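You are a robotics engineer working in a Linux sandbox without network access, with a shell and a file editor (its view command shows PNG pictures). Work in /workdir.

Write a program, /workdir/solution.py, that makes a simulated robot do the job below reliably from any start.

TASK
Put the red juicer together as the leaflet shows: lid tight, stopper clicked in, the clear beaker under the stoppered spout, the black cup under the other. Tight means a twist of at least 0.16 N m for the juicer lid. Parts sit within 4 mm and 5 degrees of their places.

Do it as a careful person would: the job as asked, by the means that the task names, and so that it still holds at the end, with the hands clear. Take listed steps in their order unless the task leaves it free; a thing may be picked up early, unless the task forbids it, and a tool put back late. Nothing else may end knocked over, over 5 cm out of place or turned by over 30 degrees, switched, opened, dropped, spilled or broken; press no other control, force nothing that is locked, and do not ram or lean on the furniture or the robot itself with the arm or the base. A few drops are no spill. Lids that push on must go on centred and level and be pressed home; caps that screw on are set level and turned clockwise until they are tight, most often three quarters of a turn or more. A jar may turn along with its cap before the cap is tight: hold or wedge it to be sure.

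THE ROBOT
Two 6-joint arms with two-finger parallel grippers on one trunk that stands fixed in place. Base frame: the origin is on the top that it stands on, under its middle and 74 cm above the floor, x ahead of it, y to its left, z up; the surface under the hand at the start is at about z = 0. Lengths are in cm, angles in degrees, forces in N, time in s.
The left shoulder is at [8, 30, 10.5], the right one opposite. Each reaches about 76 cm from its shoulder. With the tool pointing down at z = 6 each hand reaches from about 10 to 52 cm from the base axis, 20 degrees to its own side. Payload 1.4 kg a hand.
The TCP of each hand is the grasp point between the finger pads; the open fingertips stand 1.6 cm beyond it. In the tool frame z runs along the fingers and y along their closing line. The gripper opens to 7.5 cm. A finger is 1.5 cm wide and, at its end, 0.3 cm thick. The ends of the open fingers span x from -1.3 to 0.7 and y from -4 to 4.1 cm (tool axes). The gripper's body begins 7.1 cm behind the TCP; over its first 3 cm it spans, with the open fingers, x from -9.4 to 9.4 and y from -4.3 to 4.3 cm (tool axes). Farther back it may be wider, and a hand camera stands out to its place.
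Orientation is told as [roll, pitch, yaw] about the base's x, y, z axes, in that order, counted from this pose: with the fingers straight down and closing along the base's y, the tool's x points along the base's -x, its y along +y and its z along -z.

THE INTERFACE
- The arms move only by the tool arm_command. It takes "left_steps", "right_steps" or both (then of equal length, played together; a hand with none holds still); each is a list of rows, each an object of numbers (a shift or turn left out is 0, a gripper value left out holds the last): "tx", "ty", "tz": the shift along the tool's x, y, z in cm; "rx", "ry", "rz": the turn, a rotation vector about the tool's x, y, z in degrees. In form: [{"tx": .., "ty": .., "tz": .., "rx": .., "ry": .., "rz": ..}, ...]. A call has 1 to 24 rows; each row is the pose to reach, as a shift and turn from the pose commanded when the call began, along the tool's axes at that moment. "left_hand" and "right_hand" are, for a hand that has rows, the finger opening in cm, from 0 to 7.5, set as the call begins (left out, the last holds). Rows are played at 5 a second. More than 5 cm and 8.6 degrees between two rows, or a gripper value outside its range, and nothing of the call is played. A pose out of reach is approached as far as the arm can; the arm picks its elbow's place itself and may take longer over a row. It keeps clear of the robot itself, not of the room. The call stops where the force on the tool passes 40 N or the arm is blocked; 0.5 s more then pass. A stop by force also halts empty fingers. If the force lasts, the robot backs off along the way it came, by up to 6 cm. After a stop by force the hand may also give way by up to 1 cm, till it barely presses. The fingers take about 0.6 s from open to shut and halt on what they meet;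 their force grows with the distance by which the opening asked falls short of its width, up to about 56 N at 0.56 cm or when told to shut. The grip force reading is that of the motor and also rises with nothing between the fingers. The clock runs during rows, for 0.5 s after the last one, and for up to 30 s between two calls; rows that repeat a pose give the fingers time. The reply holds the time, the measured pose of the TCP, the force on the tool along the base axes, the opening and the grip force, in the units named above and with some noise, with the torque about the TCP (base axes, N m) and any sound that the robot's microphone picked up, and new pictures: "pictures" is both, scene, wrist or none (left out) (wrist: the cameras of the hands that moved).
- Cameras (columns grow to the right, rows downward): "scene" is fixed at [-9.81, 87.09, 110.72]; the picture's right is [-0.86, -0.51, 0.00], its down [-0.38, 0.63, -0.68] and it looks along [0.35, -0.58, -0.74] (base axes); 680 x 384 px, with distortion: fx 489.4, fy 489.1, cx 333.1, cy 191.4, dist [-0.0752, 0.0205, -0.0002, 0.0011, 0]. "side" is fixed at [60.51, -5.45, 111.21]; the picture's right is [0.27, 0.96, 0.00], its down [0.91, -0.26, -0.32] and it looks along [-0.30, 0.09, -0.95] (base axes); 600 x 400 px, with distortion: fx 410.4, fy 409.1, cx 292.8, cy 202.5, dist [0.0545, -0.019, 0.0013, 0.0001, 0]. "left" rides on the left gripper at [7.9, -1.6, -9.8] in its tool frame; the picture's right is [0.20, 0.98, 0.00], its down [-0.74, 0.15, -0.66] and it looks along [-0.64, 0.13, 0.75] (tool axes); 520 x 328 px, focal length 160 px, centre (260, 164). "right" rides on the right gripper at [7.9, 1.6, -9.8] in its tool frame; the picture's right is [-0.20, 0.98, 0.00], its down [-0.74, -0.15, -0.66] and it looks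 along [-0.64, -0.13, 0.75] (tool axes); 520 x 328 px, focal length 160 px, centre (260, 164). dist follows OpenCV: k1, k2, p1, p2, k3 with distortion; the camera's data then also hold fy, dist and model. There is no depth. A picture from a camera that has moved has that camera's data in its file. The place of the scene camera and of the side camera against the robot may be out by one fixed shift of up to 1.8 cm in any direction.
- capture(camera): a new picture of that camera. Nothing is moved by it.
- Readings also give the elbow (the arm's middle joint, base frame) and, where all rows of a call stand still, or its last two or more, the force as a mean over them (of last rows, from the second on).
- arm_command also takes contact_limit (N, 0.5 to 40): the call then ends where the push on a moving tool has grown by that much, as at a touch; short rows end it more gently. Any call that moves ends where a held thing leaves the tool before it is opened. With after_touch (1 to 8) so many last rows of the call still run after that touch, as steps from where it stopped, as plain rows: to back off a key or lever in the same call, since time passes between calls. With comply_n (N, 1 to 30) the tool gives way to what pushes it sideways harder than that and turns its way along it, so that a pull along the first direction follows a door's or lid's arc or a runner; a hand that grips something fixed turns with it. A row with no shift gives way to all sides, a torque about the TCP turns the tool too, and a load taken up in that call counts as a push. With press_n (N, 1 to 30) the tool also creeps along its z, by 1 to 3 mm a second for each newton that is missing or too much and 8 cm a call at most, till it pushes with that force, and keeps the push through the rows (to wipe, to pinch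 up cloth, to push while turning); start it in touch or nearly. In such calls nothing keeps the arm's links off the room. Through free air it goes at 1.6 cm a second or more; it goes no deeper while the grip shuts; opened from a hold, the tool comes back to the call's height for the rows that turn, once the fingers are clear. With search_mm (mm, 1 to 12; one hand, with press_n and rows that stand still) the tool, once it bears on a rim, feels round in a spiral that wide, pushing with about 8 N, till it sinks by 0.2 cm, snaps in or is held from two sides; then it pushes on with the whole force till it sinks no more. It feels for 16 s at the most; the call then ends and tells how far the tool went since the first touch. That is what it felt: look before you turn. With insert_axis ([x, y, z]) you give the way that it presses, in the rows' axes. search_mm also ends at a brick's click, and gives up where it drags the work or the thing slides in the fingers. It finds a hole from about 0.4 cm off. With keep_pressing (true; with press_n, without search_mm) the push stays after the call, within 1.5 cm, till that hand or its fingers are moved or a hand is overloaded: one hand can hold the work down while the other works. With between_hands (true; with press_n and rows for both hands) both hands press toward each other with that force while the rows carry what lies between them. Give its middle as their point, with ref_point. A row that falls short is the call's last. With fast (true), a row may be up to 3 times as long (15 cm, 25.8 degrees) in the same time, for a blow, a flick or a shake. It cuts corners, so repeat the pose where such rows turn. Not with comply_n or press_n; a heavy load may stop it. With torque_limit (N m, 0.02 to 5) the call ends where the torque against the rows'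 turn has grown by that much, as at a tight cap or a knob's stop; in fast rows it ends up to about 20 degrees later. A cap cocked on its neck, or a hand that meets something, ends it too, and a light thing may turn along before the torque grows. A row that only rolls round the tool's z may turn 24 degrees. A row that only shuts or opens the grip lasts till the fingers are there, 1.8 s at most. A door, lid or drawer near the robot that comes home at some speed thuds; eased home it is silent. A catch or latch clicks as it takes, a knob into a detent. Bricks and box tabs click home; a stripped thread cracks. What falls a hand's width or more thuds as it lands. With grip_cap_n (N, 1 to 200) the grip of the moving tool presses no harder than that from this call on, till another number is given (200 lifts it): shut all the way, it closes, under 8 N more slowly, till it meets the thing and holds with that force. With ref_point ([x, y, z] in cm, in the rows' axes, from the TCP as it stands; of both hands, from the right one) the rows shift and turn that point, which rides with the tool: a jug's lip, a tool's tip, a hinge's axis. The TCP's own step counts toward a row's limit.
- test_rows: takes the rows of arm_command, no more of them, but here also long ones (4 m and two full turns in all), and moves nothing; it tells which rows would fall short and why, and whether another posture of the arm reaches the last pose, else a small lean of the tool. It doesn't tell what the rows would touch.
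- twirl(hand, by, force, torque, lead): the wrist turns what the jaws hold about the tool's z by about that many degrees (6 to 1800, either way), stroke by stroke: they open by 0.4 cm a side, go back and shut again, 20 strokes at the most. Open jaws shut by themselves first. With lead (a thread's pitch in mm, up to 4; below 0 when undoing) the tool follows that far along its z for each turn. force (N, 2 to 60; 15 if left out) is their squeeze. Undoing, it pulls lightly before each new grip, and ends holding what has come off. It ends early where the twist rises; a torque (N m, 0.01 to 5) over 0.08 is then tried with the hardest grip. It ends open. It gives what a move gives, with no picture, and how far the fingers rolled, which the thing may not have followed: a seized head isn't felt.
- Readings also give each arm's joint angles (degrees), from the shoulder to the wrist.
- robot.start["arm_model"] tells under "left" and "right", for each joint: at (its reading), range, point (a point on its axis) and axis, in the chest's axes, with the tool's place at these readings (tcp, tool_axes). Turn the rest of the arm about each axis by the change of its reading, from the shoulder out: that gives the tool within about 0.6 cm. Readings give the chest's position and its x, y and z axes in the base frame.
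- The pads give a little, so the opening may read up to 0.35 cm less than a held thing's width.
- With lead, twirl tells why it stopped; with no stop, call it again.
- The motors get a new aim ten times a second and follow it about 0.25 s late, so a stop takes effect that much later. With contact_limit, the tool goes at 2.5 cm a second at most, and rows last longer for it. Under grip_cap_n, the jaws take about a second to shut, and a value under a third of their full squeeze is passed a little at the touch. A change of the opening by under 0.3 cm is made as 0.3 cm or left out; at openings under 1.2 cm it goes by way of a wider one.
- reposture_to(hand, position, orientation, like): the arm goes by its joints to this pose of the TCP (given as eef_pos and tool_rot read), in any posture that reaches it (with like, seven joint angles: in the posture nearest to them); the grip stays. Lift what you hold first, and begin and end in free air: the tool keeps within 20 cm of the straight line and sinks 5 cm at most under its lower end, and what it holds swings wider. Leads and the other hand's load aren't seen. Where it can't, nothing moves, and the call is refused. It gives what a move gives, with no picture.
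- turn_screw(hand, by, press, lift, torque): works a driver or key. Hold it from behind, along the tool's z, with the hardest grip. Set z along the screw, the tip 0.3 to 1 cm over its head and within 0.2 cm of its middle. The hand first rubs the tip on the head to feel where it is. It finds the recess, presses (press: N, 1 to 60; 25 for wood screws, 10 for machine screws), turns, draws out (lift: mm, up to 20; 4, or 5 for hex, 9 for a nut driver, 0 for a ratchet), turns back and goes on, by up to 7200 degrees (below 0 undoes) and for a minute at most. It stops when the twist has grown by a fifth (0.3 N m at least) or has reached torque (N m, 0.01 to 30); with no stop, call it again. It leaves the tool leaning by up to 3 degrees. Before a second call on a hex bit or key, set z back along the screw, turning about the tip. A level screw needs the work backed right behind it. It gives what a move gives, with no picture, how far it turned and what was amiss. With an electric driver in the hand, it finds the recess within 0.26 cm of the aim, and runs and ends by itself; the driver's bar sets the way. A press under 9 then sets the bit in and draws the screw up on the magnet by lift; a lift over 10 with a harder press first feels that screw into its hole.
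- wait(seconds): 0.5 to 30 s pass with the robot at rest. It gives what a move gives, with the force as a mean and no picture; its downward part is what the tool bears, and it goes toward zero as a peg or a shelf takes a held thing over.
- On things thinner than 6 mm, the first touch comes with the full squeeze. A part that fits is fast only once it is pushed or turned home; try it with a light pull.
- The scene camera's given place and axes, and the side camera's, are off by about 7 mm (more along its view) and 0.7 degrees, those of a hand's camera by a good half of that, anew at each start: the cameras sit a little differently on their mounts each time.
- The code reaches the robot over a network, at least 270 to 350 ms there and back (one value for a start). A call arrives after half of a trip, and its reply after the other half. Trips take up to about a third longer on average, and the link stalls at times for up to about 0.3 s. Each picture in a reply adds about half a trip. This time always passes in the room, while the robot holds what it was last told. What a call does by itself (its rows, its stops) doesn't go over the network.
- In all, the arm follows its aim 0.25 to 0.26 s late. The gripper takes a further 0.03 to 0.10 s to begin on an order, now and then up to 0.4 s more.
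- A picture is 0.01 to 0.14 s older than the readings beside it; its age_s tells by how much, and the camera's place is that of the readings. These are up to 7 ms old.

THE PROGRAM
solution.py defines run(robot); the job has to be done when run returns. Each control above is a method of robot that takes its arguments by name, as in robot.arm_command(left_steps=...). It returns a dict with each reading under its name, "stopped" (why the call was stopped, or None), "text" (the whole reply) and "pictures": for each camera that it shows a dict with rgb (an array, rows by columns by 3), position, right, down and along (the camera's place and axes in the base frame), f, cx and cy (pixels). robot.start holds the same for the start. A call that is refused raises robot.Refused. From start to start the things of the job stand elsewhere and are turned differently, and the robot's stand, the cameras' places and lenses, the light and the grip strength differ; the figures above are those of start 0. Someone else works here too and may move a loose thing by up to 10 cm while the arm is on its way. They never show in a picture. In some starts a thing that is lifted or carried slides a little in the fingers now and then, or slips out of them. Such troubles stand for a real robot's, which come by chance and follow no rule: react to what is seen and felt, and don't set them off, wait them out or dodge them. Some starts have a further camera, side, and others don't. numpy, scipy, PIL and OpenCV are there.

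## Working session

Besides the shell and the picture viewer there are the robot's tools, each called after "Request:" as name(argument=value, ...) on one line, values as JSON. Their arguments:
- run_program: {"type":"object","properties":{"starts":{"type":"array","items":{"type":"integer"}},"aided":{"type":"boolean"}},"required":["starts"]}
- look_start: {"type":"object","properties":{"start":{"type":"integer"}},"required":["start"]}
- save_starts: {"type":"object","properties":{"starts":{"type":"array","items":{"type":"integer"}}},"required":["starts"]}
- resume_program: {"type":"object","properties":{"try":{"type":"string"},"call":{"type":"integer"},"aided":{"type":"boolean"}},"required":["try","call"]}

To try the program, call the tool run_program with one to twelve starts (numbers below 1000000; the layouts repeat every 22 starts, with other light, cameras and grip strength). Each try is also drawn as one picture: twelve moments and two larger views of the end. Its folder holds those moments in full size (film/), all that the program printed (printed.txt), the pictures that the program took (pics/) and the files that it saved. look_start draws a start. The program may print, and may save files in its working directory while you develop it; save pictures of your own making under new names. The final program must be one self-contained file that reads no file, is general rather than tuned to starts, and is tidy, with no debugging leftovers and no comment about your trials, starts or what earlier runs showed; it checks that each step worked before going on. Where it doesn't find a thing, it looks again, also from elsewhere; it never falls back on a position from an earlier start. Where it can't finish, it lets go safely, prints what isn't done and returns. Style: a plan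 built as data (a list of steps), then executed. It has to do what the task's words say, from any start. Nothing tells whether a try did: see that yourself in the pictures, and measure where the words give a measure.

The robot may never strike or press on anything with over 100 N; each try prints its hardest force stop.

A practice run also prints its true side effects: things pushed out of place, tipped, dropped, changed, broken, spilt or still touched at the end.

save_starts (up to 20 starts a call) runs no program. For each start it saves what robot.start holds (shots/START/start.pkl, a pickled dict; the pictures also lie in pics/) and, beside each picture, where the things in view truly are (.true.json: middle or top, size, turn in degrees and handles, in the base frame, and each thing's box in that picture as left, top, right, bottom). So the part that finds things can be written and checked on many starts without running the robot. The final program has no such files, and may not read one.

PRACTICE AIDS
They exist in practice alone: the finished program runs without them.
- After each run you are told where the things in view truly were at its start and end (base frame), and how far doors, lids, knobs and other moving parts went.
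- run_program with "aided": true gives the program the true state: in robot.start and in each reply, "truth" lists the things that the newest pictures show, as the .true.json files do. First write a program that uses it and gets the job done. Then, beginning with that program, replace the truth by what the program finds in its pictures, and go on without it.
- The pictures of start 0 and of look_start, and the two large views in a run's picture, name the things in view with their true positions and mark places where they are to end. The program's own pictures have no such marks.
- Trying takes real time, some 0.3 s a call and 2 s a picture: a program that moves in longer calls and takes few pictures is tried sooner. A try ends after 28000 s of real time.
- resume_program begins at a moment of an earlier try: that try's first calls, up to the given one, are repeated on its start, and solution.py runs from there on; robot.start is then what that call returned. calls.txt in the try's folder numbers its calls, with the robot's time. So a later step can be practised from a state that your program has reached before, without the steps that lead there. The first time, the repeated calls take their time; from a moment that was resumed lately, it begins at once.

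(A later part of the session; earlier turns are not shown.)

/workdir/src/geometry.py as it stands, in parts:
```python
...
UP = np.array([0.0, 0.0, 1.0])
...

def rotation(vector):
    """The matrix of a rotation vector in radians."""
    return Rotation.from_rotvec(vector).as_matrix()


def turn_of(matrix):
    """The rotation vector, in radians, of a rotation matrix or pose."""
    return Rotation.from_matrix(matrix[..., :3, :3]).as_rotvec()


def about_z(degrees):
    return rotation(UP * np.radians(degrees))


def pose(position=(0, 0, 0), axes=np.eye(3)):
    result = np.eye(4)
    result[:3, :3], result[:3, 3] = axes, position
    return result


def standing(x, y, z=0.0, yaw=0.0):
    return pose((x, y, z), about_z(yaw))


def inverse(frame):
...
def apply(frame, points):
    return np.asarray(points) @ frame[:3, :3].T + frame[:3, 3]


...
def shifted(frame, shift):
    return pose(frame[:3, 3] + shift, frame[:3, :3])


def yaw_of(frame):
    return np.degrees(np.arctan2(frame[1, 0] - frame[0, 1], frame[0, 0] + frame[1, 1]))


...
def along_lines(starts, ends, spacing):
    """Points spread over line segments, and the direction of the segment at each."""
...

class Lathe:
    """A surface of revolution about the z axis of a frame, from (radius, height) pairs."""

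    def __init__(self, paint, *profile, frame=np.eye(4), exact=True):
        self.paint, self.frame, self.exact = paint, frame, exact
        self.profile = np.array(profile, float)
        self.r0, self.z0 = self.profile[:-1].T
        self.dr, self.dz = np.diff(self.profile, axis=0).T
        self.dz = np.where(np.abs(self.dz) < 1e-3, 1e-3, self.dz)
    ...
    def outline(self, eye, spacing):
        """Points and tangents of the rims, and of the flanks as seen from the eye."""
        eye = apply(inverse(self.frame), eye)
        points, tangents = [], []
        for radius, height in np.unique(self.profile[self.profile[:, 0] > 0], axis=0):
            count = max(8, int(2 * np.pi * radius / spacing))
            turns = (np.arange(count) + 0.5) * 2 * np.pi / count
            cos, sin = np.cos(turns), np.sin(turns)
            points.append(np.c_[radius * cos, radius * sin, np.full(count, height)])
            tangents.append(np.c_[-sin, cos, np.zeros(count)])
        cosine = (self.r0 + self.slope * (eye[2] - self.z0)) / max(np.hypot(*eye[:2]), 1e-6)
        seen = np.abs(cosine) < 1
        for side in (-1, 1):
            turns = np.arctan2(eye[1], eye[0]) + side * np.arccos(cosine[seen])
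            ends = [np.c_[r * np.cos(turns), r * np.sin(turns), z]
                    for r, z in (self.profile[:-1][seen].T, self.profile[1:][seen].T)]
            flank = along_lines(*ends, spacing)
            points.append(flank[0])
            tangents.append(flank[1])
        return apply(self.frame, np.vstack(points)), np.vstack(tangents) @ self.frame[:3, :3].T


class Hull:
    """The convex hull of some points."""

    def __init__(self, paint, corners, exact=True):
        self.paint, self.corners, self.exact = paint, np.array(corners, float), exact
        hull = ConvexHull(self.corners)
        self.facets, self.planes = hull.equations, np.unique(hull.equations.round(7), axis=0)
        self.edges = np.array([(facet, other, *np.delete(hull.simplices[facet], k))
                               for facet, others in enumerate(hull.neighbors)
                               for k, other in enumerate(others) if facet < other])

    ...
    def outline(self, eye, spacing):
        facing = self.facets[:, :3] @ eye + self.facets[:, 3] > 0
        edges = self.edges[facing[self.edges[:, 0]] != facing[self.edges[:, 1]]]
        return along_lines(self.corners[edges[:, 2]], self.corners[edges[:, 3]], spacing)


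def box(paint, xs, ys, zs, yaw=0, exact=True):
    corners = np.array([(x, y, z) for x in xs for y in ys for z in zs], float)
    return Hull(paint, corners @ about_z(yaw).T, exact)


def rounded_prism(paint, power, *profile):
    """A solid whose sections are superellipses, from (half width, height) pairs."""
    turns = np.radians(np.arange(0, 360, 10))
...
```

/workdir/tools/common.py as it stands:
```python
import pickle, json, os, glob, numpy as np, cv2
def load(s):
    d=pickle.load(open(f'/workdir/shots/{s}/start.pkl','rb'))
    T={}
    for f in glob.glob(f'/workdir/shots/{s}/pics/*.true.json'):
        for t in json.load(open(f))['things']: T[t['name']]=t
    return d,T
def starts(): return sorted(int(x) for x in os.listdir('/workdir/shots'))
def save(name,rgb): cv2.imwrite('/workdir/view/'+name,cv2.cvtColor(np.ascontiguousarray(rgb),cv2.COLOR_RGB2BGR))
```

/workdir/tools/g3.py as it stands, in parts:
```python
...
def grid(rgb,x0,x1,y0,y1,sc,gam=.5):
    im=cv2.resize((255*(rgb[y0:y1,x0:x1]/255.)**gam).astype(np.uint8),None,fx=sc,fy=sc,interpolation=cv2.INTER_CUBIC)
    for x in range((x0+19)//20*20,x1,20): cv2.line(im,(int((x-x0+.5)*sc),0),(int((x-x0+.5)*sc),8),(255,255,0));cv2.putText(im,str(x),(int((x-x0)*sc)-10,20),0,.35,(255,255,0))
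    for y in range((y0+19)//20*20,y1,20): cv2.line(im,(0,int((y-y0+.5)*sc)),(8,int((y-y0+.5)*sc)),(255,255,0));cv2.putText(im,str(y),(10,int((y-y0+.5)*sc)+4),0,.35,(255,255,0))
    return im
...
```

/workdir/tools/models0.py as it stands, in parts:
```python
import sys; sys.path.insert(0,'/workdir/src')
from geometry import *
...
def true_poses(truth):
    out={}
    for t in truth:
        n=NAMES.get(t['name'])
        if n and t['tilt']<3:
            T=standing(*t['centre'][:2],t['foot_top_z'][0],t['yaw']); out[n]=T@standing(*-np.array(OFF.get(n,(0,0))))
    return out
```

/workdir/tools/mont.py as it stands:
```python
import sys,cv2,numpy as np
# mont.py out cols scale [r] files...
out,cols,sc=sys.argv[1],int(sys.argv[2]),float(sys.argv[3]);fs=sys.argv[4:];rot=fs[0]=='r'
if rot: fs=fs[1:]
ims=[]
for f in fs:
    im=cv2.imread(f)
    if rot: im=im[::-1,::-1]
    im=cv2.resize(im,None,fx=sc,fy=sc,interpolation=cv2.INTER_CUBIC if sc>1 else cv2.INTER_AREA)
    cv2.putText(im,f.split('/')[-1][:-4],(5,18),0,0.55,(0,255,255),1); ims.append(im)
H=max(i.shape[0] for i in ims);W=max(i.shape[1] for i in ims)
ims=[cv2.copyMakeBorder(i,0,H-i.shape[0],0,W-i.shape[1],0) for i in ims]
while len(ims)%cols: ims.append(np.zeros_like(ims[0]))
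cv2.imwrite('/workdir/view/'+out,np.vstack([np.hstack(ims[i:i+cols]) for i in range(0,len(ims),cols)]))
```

View /workdir/view/a.png

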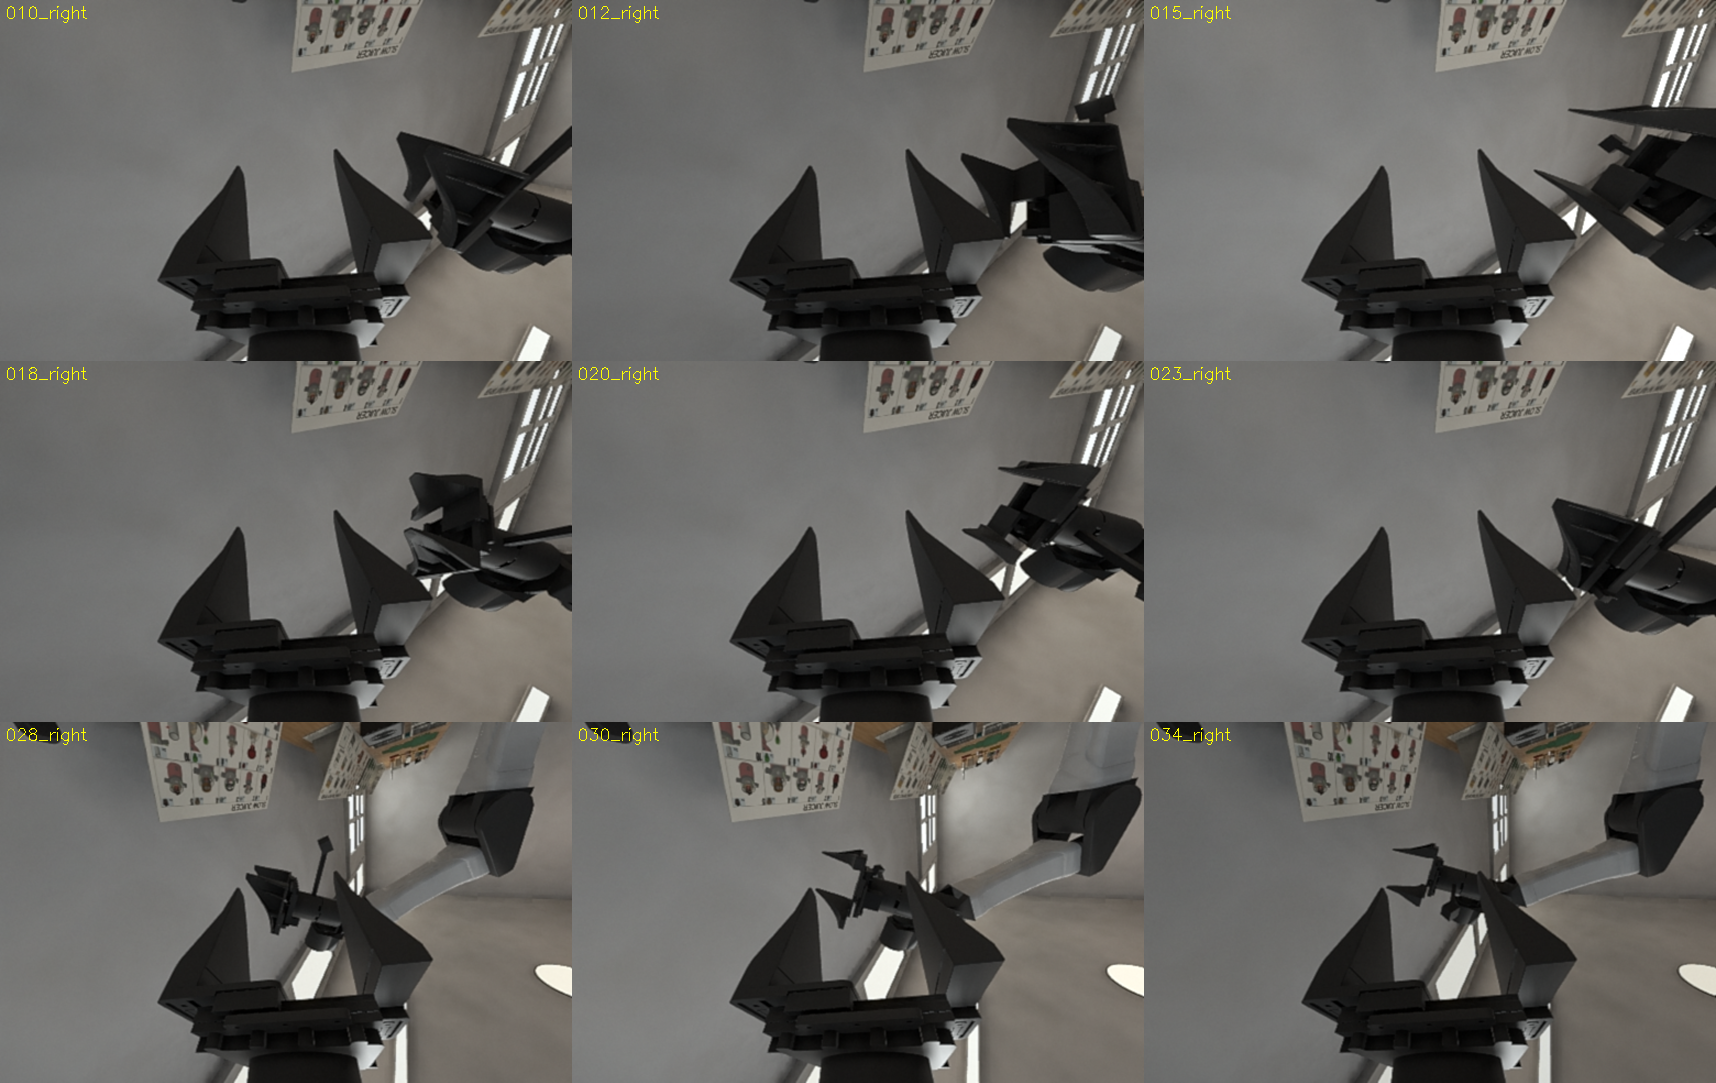

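```bash
cd /workdir/tools
cat > t4.py <<'E'
from common import *
from models0 import *
np.set_printoptions(precision=0,suppress=True,linewidth=170)
for s in starts():
    d,T=load(s);P=true_poses(T.values())
    if 'base' not in P: print(s,'no base');continue
    B=P['base'];f=lambda p:'(%3.0f,%3.0f)'%tuple(p[:2]);r=lambda p:min(np.hypot(p[0]-6,p[1]-y) for y in(30,-30))
    bk,cp=apply(B,[[-11.2,0,0],[11,0,0]]);lf=T.get('leaflet')
    print('%2d'%s,f(B[:3,3]),'%4.0f r%2.0f'%(yaw_of(B),r(B[:3,3])),'bk',f(bk),'cup',f(cp),'lf',f(lf['centre']) if lf else '',' '.join(n[:2]+f(P[n][:3,3]) for n in('drum','wiper','strainer','auger','lid','hopper','pusher','stopper','beaker','cup') if n in P) if s<26 else '','%4.0f'%yaw_of(P['drum']) if 'drum' in P else '')
E
python t4.py | sed 's/( */(/g; s/, */,/g'
```

```text
 0 (47,-4) -102 r49 bk (50,7) cup (45,-15) lf (62,29) dr(41,27) wi(22,31) st(46,10) au(11,0) li(52,-23) ho(21,-36) pu(35,-3) st(32,-27) be(26,9) cu(48,-40)  -81
 1 (38,2)   34 r43 bk (29,-4) cup (47,8) lf (62,34) dr(42,32) wi(21,35) st(20,4) au(29,21) li(46,-18) ho(23,-23) pu(22,-6) st(43,-41) be(17,18) cu(39,-33)  -87
 2 (52,9)   10 r51 bk (41,7) cup (63,11) lf  dr(40,42) wi(16,47) st(21,31) au(23,-4) li(44,-9) ho(21,-20) pu(39,10) st(31,17) be(14,7) cu(48,-26)  -72
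 3 (39,26)  179 r33 bk (50,26) cup (28,26) lf  dr(41,50) wi(25,70) st(25,47) au(23,22) li(56,13) ho(38,6) pu(18,8) st(25,-4) be(13,49) cu(43,-9)  -88
 4 (50,1)  176 r53 bk (61,-0) cup (39,1) lf (62,34) dr(39,24) wi(22,39) st(30,6) au(29,-8) li(52,-22) ho(24,-25) pu(11,-0) st(17,-2) be(21,21) cu(37,-38)  -94
 5 (47,-16)  -88 r44 bk (47,-5) cup (48,-27) lf  dr(40,16) wi(15,10) st(19,-10) au(16,-22) li(45,-38) ho(20,-41) pu(27,-31) st(32,-6) be(32,-14) cu(46,-54)  -86
 6 (43,-2)  -10 r46 bk (32,0) cup (54,-4) lf (62,24) dr(39,26) wi(23,30) st(28,2) au(28,-9) li(54,-24) ho(29,-23) pu(14,6) st(14,-14) be(26,15) cu(41,-41)  -90
 7 (40,29)  -98 r34 bk (41,40) cup (38,18) lf  dr(40,71) wi(12,64) st(37,42) au(13,51) li(43,6) ho(27,3) pu(27,38) st(21,42) be(23,29) cu(9,16)   89
 8 (42,-6)  -95 r43 bk (43,5) cup (41,-17) lf (62,24) dr(41,20) wi(24,28) st(16,-6) au(29,-5) li(56,-36) ho(23,-39) pu(42,-19) st(37,-27) be(25,6) cu(27,-17)  -82
 9 (39,22)  -93 r34 bk (40,33) cup (38,11) lf  dr(41,47) wi(13,48) st(27,18) au(15,12) li(53,0) ho(14,-5) pu(31,-2) st(26,7) be(24,32) cu(24,-18)  -93
10 (48,11)   59 r46 bk (42,2) cup (53,21) lf  dr(42,41) wi(19,46) st(23,15) au(20,2) li(43,-7) ho(26,-24) pu(19,-7) st(30,-3) be(12,14) cu(53,-20)  -84
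11 (40,34)  -90 r34 bk (40,45) cup (40,23) lf  dr(36,65) wi(8,52) st(22,28) au(27,16) li(43,14) ho(34,-5) pu(36,46) st(11,17) be(27,43) cu(47,-3)  164
12 (37,14)  -83 r35 bk (36,26) cup (38,3) lf  dr(39,42) wi(19,52) st(17,19) au(15,6) li(53,-6) ho(26,-18) pu(28,-4) st(16,-22) be(25,36) cu(43,-25)  -99
13 (45,28)  -85 r39 bk (44,39) cup (46,17) lf  dr(40,65) wi(24,74) st(18,19) au(15,47) li(46,12) ho(13,-4) pu(18,8) st(27,17) be(28,48) cu(39,-4)  -81
14 (37,20) -177 r33 bk (48,20) cup (26,19) lf  dr(42,50) wi(16,65) st(16,41) au(19,18) li(55,4) ho(36,1) pu(20,8) st(11,0) be(28,43) cu(26,-18)  -88
15 (38,-18)  -92 r34 bk (38,-7) cup (37,-29) lf  dr(42,11) wi(24,23) st(18,7) au(20,-22) li(45,-37) ho(16,-56) pu(23,-34) st(49,-50) be(28,-2) cu(56,-52)  -86
16 (55,10)  130 r53 bk (62,2) cup (48,19) lf  dr(40,34) wi(14,51) st(20,18) au(35,10) li(41,-10) ho(18,-10) pu(16,3) st(26,-29) be(22,37) cu(45,-26)  -79
17 (47,2)   77 r49 bk (44,-9) cup (49,13) lf (62,34) dr(40,30) wi(19,36) st(14,8) au(26,0) li(53,-19) ho(18,-20) pu(11,-4) st(40,-14) be(28,12) cu(27,-34)  -71
18 (46,-7)   95 r46 bk (47,-18) cup (45,4) lf (62,24) dr(42,21) wi(24,34) st(32,-21) au(13,2) li(52,-24) ho(24,-42) pu(16,-20) st(36,-44) be(26,13) cu(53,-42)  -84
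19 (43,-16)  -90 r40 bk (43,-5) cup (43,-27) lf  dr(42,11) wi(20,22) st(26,-5) au(20,-16) li(48,-37) ho(16,-50) pu(37,-55) st(28,-30) be(14,8) cu(47,-56)  -84
20 (40,35) -160 r34 bk (50,39) cup (29,32) lf  dr(37,73) wi(20,69) st(20,32) au(31,53) li(51,13) ho(32,10) pu(7,15) st(12,6) be(10,51) cu(33,-7)  -75
21 (40,18)  107 r36 bk (43,7) cup (37,28) lf  dr(38,60) wi(11,48) st(22,32) au(16,20) li(43,-2) ho(14,-14) pu(44,34) st(30,4) be(30,43) cu(20,7)   -5
22 (47,-4) -102 r49 bk (50,7) cup (45,-15) lf (62,29) dr(41,27) wi(22,31) st(46,10) au(11,0) li(52,-23) ho(21,-36) pu(35,-3) st(32,-27) be(26,9) cu(48,-40)  -81
24 (52,9)   10 r51 bk (41,7) cup (63,11) lf  dr(40,42) wi(16,47) st(21,31) au(23,-4) li(44,-9) ho(21,-20) pu(39,10) st(31,17) be(14,7) cu(48,-26)  -72
25 (39,26)  179 r33 bk (50,26) cup (28,26) lf  dr(41,50) wi(25,70) st(25,47) au(23,22) li(56,13) ho(38,6) pu(18,8) st(25,-4) be(13,49) cu(43,-9)  -88
26 (50,1)  176 r53 bk (61,-0) cup (39,1) lf (62,34)   -94
27 (47,-16)  -88 r44 bk (47,-5) cup (48,-27) lf    -86
28 (43,-2)  -10 r46 bk (32,0) cup (54,-4) lf (62,24)   -90
29 (40,29)  -98 r34 bk (41,40) cup (38,18) lf     89
30 (42,-6)  -95 r43 bk (43,5) cup (41,-17) lf (62,24)   -82
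31 (39,22)  -93 r34 bk (40,33) cup (38,11) lf    -93
32 (48,11)   59 r46 bk (42,2) cup (53,21) lf    -84
33 (40,34)  -90 r34 bk (40,45) cup (40,23) lf    164
34 (37,14)  -83 r35 bk (36,26) cup (38,3) lf    -99
35 (45,28)  -85 r39 bk (44,39) cup (46,17) lf    -81
36 (37,20) -177 r33 bk (48,20) cup (26,19) lf    -88
37 (38,-18)  -92 r34 bk (38,-7) cup (37,-29) lf    -86
38 (55,10)  130 r53 bk (62,2) cup (48,19) lf    -79
39 (47,2)   77 r49 bk (44,-9) cup (49,13) lf (62,34)   -71
```

```bash
cd /workdir; python - <<'E'
s=open('src/geometry.py').read()
s=s.replace('''        return apply(self.frame, np.vstack(points)), np.vstack(tangents) @ self.frame[:3, :3].T
''','''        return apply(self.frame, np.vstack(points)), np.vstack(tangents) @ self.frame[:3, :3].T

    def surface(self, spacing):
        section = np.vstack([self.profile, along_lines(self.profile[:-1], self.profile[1:], spacing)[0]])
        return apply(self.frame, np.vstack([circle(radius, height, spacing) for radius, height in section]))
''')
s=s.replace('''        for radius, height in np.unique(self.profile[self.profile[:, 0] > 0], axis=0):
            count = max(8, int(2 * np.pi * radius / spacing))
            turns = (np.arange(count) + 0.5) * 2 * np.pi / count
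            cos, sin = np.cos(turns), np.sin(turns)
            points.append(np.c_[radius * cos, radius * sin, np.full(count, height)])
            tangents.append(np.c_[-sin, cos, np.zeros(count)])
''','''        for radius, height in np.unique(self.profile[self.profile[:, 0] > 0], axis=0):
            points.append(circle(radius, height, spacing))
            tangents.append(points[-1][:, [1, 0, 2]] * (-1 / radius, 1 / radius, 0))
''')
s=s.replace('''class Lathe:''','''def circle(radius, height, spacing):
    count = max(8, int(2 * np.pi * radius / spacing))
    turns = (np.arange(count) + 0.5) * 2 * np.pi / count
    return np.c_[radius * np.cos(turns), radius * np.sin(turns), np.full(count, height)]


def thinned(points, spacing):
    """One of the points for each cell of a grid."""
    return points[np.unique(np.floor(points / spacing), axis=0, return_index=True)[1]]


class Lathe:''')
s=s.replace('''        return along_lines(self.corners[edges[:, 2]], self.corners[edges[:, 3]], spacing)
''','''        return along_lines(self.corners[edges[:, 2]], self.corners[edges[:, 3]], spacing)

    def surface(self, spacing):
        points = [self.corners]
        for a, b, c in self.triangles:
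            count = int(max(np.linalg.norm(b - a), np.linalg.norm(c - a)) / spacing) + 2
            shares = np.linspace(0, 1, count)[:, None]
            points.append(along_lines(a + shares * (b - a), a + shares * (c - a), spacing)[0])
        return np.vstack(points)
''')
s=s.replace('''        self.edges = np.array(''','''        self.triangles = self.corners[hull.simplices]
        self.edges = np.array(''')
s=s.replace('''def rotation(vector):
    """The matrix of a rotation vector in radians."""
    return Rotation.from_rotvec(vector).as_matrix()
''','''def rotation(vector):
    """The matrix of a rotation vector in radians."""
    return Rotation.from_rotvec(vector).as_matrix()


def euler(order, *degrees):
    """Rotation matrices from turns about the named axes; the angles may be arrays."""
    angles = np.stack(np.broadcast_arrays(*degrees), axis=-1)
    matrices = Rotation.from_euler(order, angles.reshape(-1, len(order)), degrees=True).as_matrix()
    return matrices.reshape(*angles.shape[:-1], 3, 3)
''')
s=s.replace('''def about_z(degrees):
    return rotation(UP * np.radians(degrees))


def pose(position=(0, 0, 0), axes=np.eye(3)):
    result = np.eye(4)
    result[:3, :3], result[:3, 3] = axes, position
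    return result


def standing(x, y, z=0.0, yaw=0.0):
    return pose((x, y, z), about_z(yaw))
''','''def pose(position=(0, 0, 0), axes=np.eye(3)):
    """A pose, or an array of them."""
    result = np.zeros((*np.broadcast_shapes(np.shape(position)[:-1], np.shape(axes)[:-2]), 4, 4))
    result[..., :3, :3], result[..., :3, 3], result[..., 3, 3] = axes, position, 1
    return result


def standing(x=0.0, y=0.0, z=0.0, yaw=0.0):
    return pose(np.stack(np.broadcast_arrays(x, y, z), axis=-1), euler("z", yaw))
''')
s=s.replace('''    return np.asarray(points) @ frame[:3, :3].T + frame[:3, 3]
''','''    """The points carried by a pose, or by each of an array of poses."""
    origin = frame[:3, 3] if frame.ndim == 2 else frame[..., None, :3, 3]
    return np.asarray(points) @ np.swapaxes(frame[..., :3, :3], -1, -2) + origin
''')
s=s.replace('''    return pose(frame[:3, 3] + shift, frame[:3, :3])''','''    return pose(frame[..., :3, 3] + shift, frame[..., :3, :3])''')
s=s.replace('corners @ about_z(yaw).T','corners @ euler("z", yaw).T')
open('src/geometry_new.py','w').write(s)
E
cp src/geometry.py tools/geometry.py; mv src/geometry_new.py src/geometry.py; sed -i "s#import sys; sys.path.insert(0,'/workdir/src')##" tools/models0.py
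python - <<'E'
import sys; sys.path.insert(0,'/workdir/tools')
from common import *
d,T=load(0); print({k:v for k,v in d.items() if k not in('pictures','arm_model','text')}); print({k:v for k,v in d['pictures']['left'].items() if k!='rgb'});print({k:v for k,v in d['pictures']['scene'].items() if k!='rgb'}); print(T['juicer lid'],T['leaflet'])
for s in range(22): d,T=load(s); print(s,d['left_eef_pos'],d['right_eef_pos'],d['chest position'],[ (k,v['centre'][:2]) for k,v in T.items() if 'leaf' in k or 'rack' in k])
E
```

```text
{'stopped': None, 'time_s': 0.0, 'left_eef_pos': [39.93, 29.66, 10.22], 'left_tool_rot': [-0.3, 0.5, 0.1], 'left_force': [0.0, -0.4, -0.2], 'left_moment': [0.02, -0.01, -0.03], 'left_grip_width': 7.5, 'left_grip_force': 0.1, 'left_joint angles': [0.4, 25.5, 0.0, 78.6, 76.5, 89.7, 0.5], 'left_elbow': [19.39, 29.91, 34.31], 'right_eef_pos': [39.84, -29.65, 11.9], 'right_tool_rot': [0.3, 1.8, 0.0], 'right_force': [0.3, 0.5, 0.2], 'right_moment': [0.0, 0.03, 0.03], 'right_grip_width': 7.5, 'right_grip_force': 0.0, 'right_joint angles': [0.4, 26.6, 0.0, 73.3, 81.9, 89.7, 0.4], 'right_elbow': [19.8, -29.9, 34.09], 'chest position': [0.0, -0.02, 10.5], 'chest axes': [[1.0, 0.0, 0.0], [0.0, 1.0, 0.0], [0.0, 0.0, 1.0]]}
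{'position': array([32.14, 28.09, 20.18]), 'right': array([-0.2051,  0.9787, -0.0025]), 'down': array([0.7457, 0.1579, 0.6473]), 'along': array([ 0.6341,  0.1308, -0.7621]), 'f': 160.1, 'cx': 260.0, 'cy': 164.0, 'age_s': 0.042}
{'position': array([ -9.81,  87.09, 110.72]), 'right': array([-0.8578, -0.5139,  0.    ]), 'down': array([-0.3783,  0.6315, -0.6768]), 'along': array([ 0.3478, -0.5806, -0.7362]), 'f': 489.4, 'cx': 333.1, 'cy': 191.4, 'fy': 489.1, 'dist': array([-0.0752,  0.0205, -0.0002,  0.0011,  0.    ]), 'model': 'radial', 'age_s': 0.073}
{'name': 'juicer lid', 'centre': [52.0, -22.8, 3.8], 'size': [13.7, 13.7, 7.5], 'yaw': 178.0, 'tilt': 0, 'foot_top_z': [0.0, 7.5]} {'name': 'leaflet', 'centre': [61.9, 29.0, 13.3], 'size': [42.0, 19.3, 26.5], 'yaw': -90.0, 'tilt': 0, 'foot_top_z': [0.0, 26.5], 'box': [43, 173, 383, 328]}
0 [39.93, 29.66, 10.22] [39.84, -29.65, 11.9] [0.0, -0.02, 10.5] [('leaflet', [61.9, 29.0])]
1 [39.92, 29.61, 10.43] [39.84, -29.6, 11.95] [-0.01, -0.02, 10.49] [('leaflet', [61.9, 34.0])]
2 [39.88, 29.63, 11.07] [39.84, -29.61, 11.83] [-0.0, 0.01, 10.49] []
3 [16.16, 54.23, 13.4] [39.72, -29.68, 12.66] [-0.0, 0.02, 10.5] []
4 [39.92, 29.65, 11.47] [39.65, -29.67, 12.07] [0.0, -0.0, 10.5] [('leaflet', [61.9, 34.0])]
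5 [39.96, 29.63, 10.87] [18.74, -63.04, 11.81] [-0.01, -0.0, 10.5] []
6 [39.26, 29.62, 11.4] [39.89, -29.67, 11.88] [-0.0, 0.0, 10.49] [('leaflet', [61.9, 24.0])]
7 [8.63, 64.25, 13.19] [39.81, -29.6, 13.24] [0.0, -0.0, 10.49] []
8 [39.69, 29.65, 11.5] [39.58, -29.69, 12.21] [0.01, 0.0, 10.51] [('leaflet', [61.9, 24.0])]
9 [30.69, 29.71, 12.14] [39.94, -29.67, 11.65] [0.02, -0.01, 10.5] []
10 [39.81, 29.61, 11.19] [39.82, -29.69, 11.88] [-0.01, 0.01, 10.51] []
11 [15.89, 53.47, 12.9] [39.88, -29.74, 11.92] [-0.01, -0.0, 10.49] []
12 [39.84, 29.7, 10.68] [39.69, -29.63, 12.24] [0.02, 0.0, 10.5] []
13 [8.43, 64.3, 13.18] [39.91, -29.68, 11.78] [-0.0, 0.0, 10.5] [('week rack', [41.0, -42.0])]
14 [18.87, 63.14, 11.31] [39.7, -29.63, 12.09] [-0.02, -0.01, 10.5] []
15 [39.94, 29.67, 11.11] [18.86, -63.0, 11.78] [-0.0, 0.0, 10.5] []
16 [39.88, 29.63, 12.64] [39.69, -29.64, 12.75] [-0.0, -0.0, 10.51] []
17 [39.68, 29.66, 11.43] [39.59, -29.69, 12.14] [-0.01, -0.01, 10.5] [('leaflet', [61.9, 34.0])]
18 [39.86, 29.63, 10.4] [19.4, -52.61, 13.01] [0.01, -0.02, 10.5] [('leaflet', [61.9, 24.0])]
19 [39.81, 29.63, 11.21] [18.75, -63.09, 11.78] [0.0, 0.01, 10.5] []
20 [8.62, 64.09, 11.78] [39.82, -29.67, 12.09] [0.0, -0.01, 10.51] [('week rack', [41.0, -42.0])]
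21 [39.72, 29.63, 11.07] [39.84, -29.61, 11.74] [-0.0, 0.01, 10.51] []
```

```bash
cd /workdir/tools; python mont.py a.png 4 0.72 $(for s in 2 3 5 7 9 10 11 13 15 16 19 20; do ls ../shots/$s/pics/*side.png; done)
```

```text
(no output)
```

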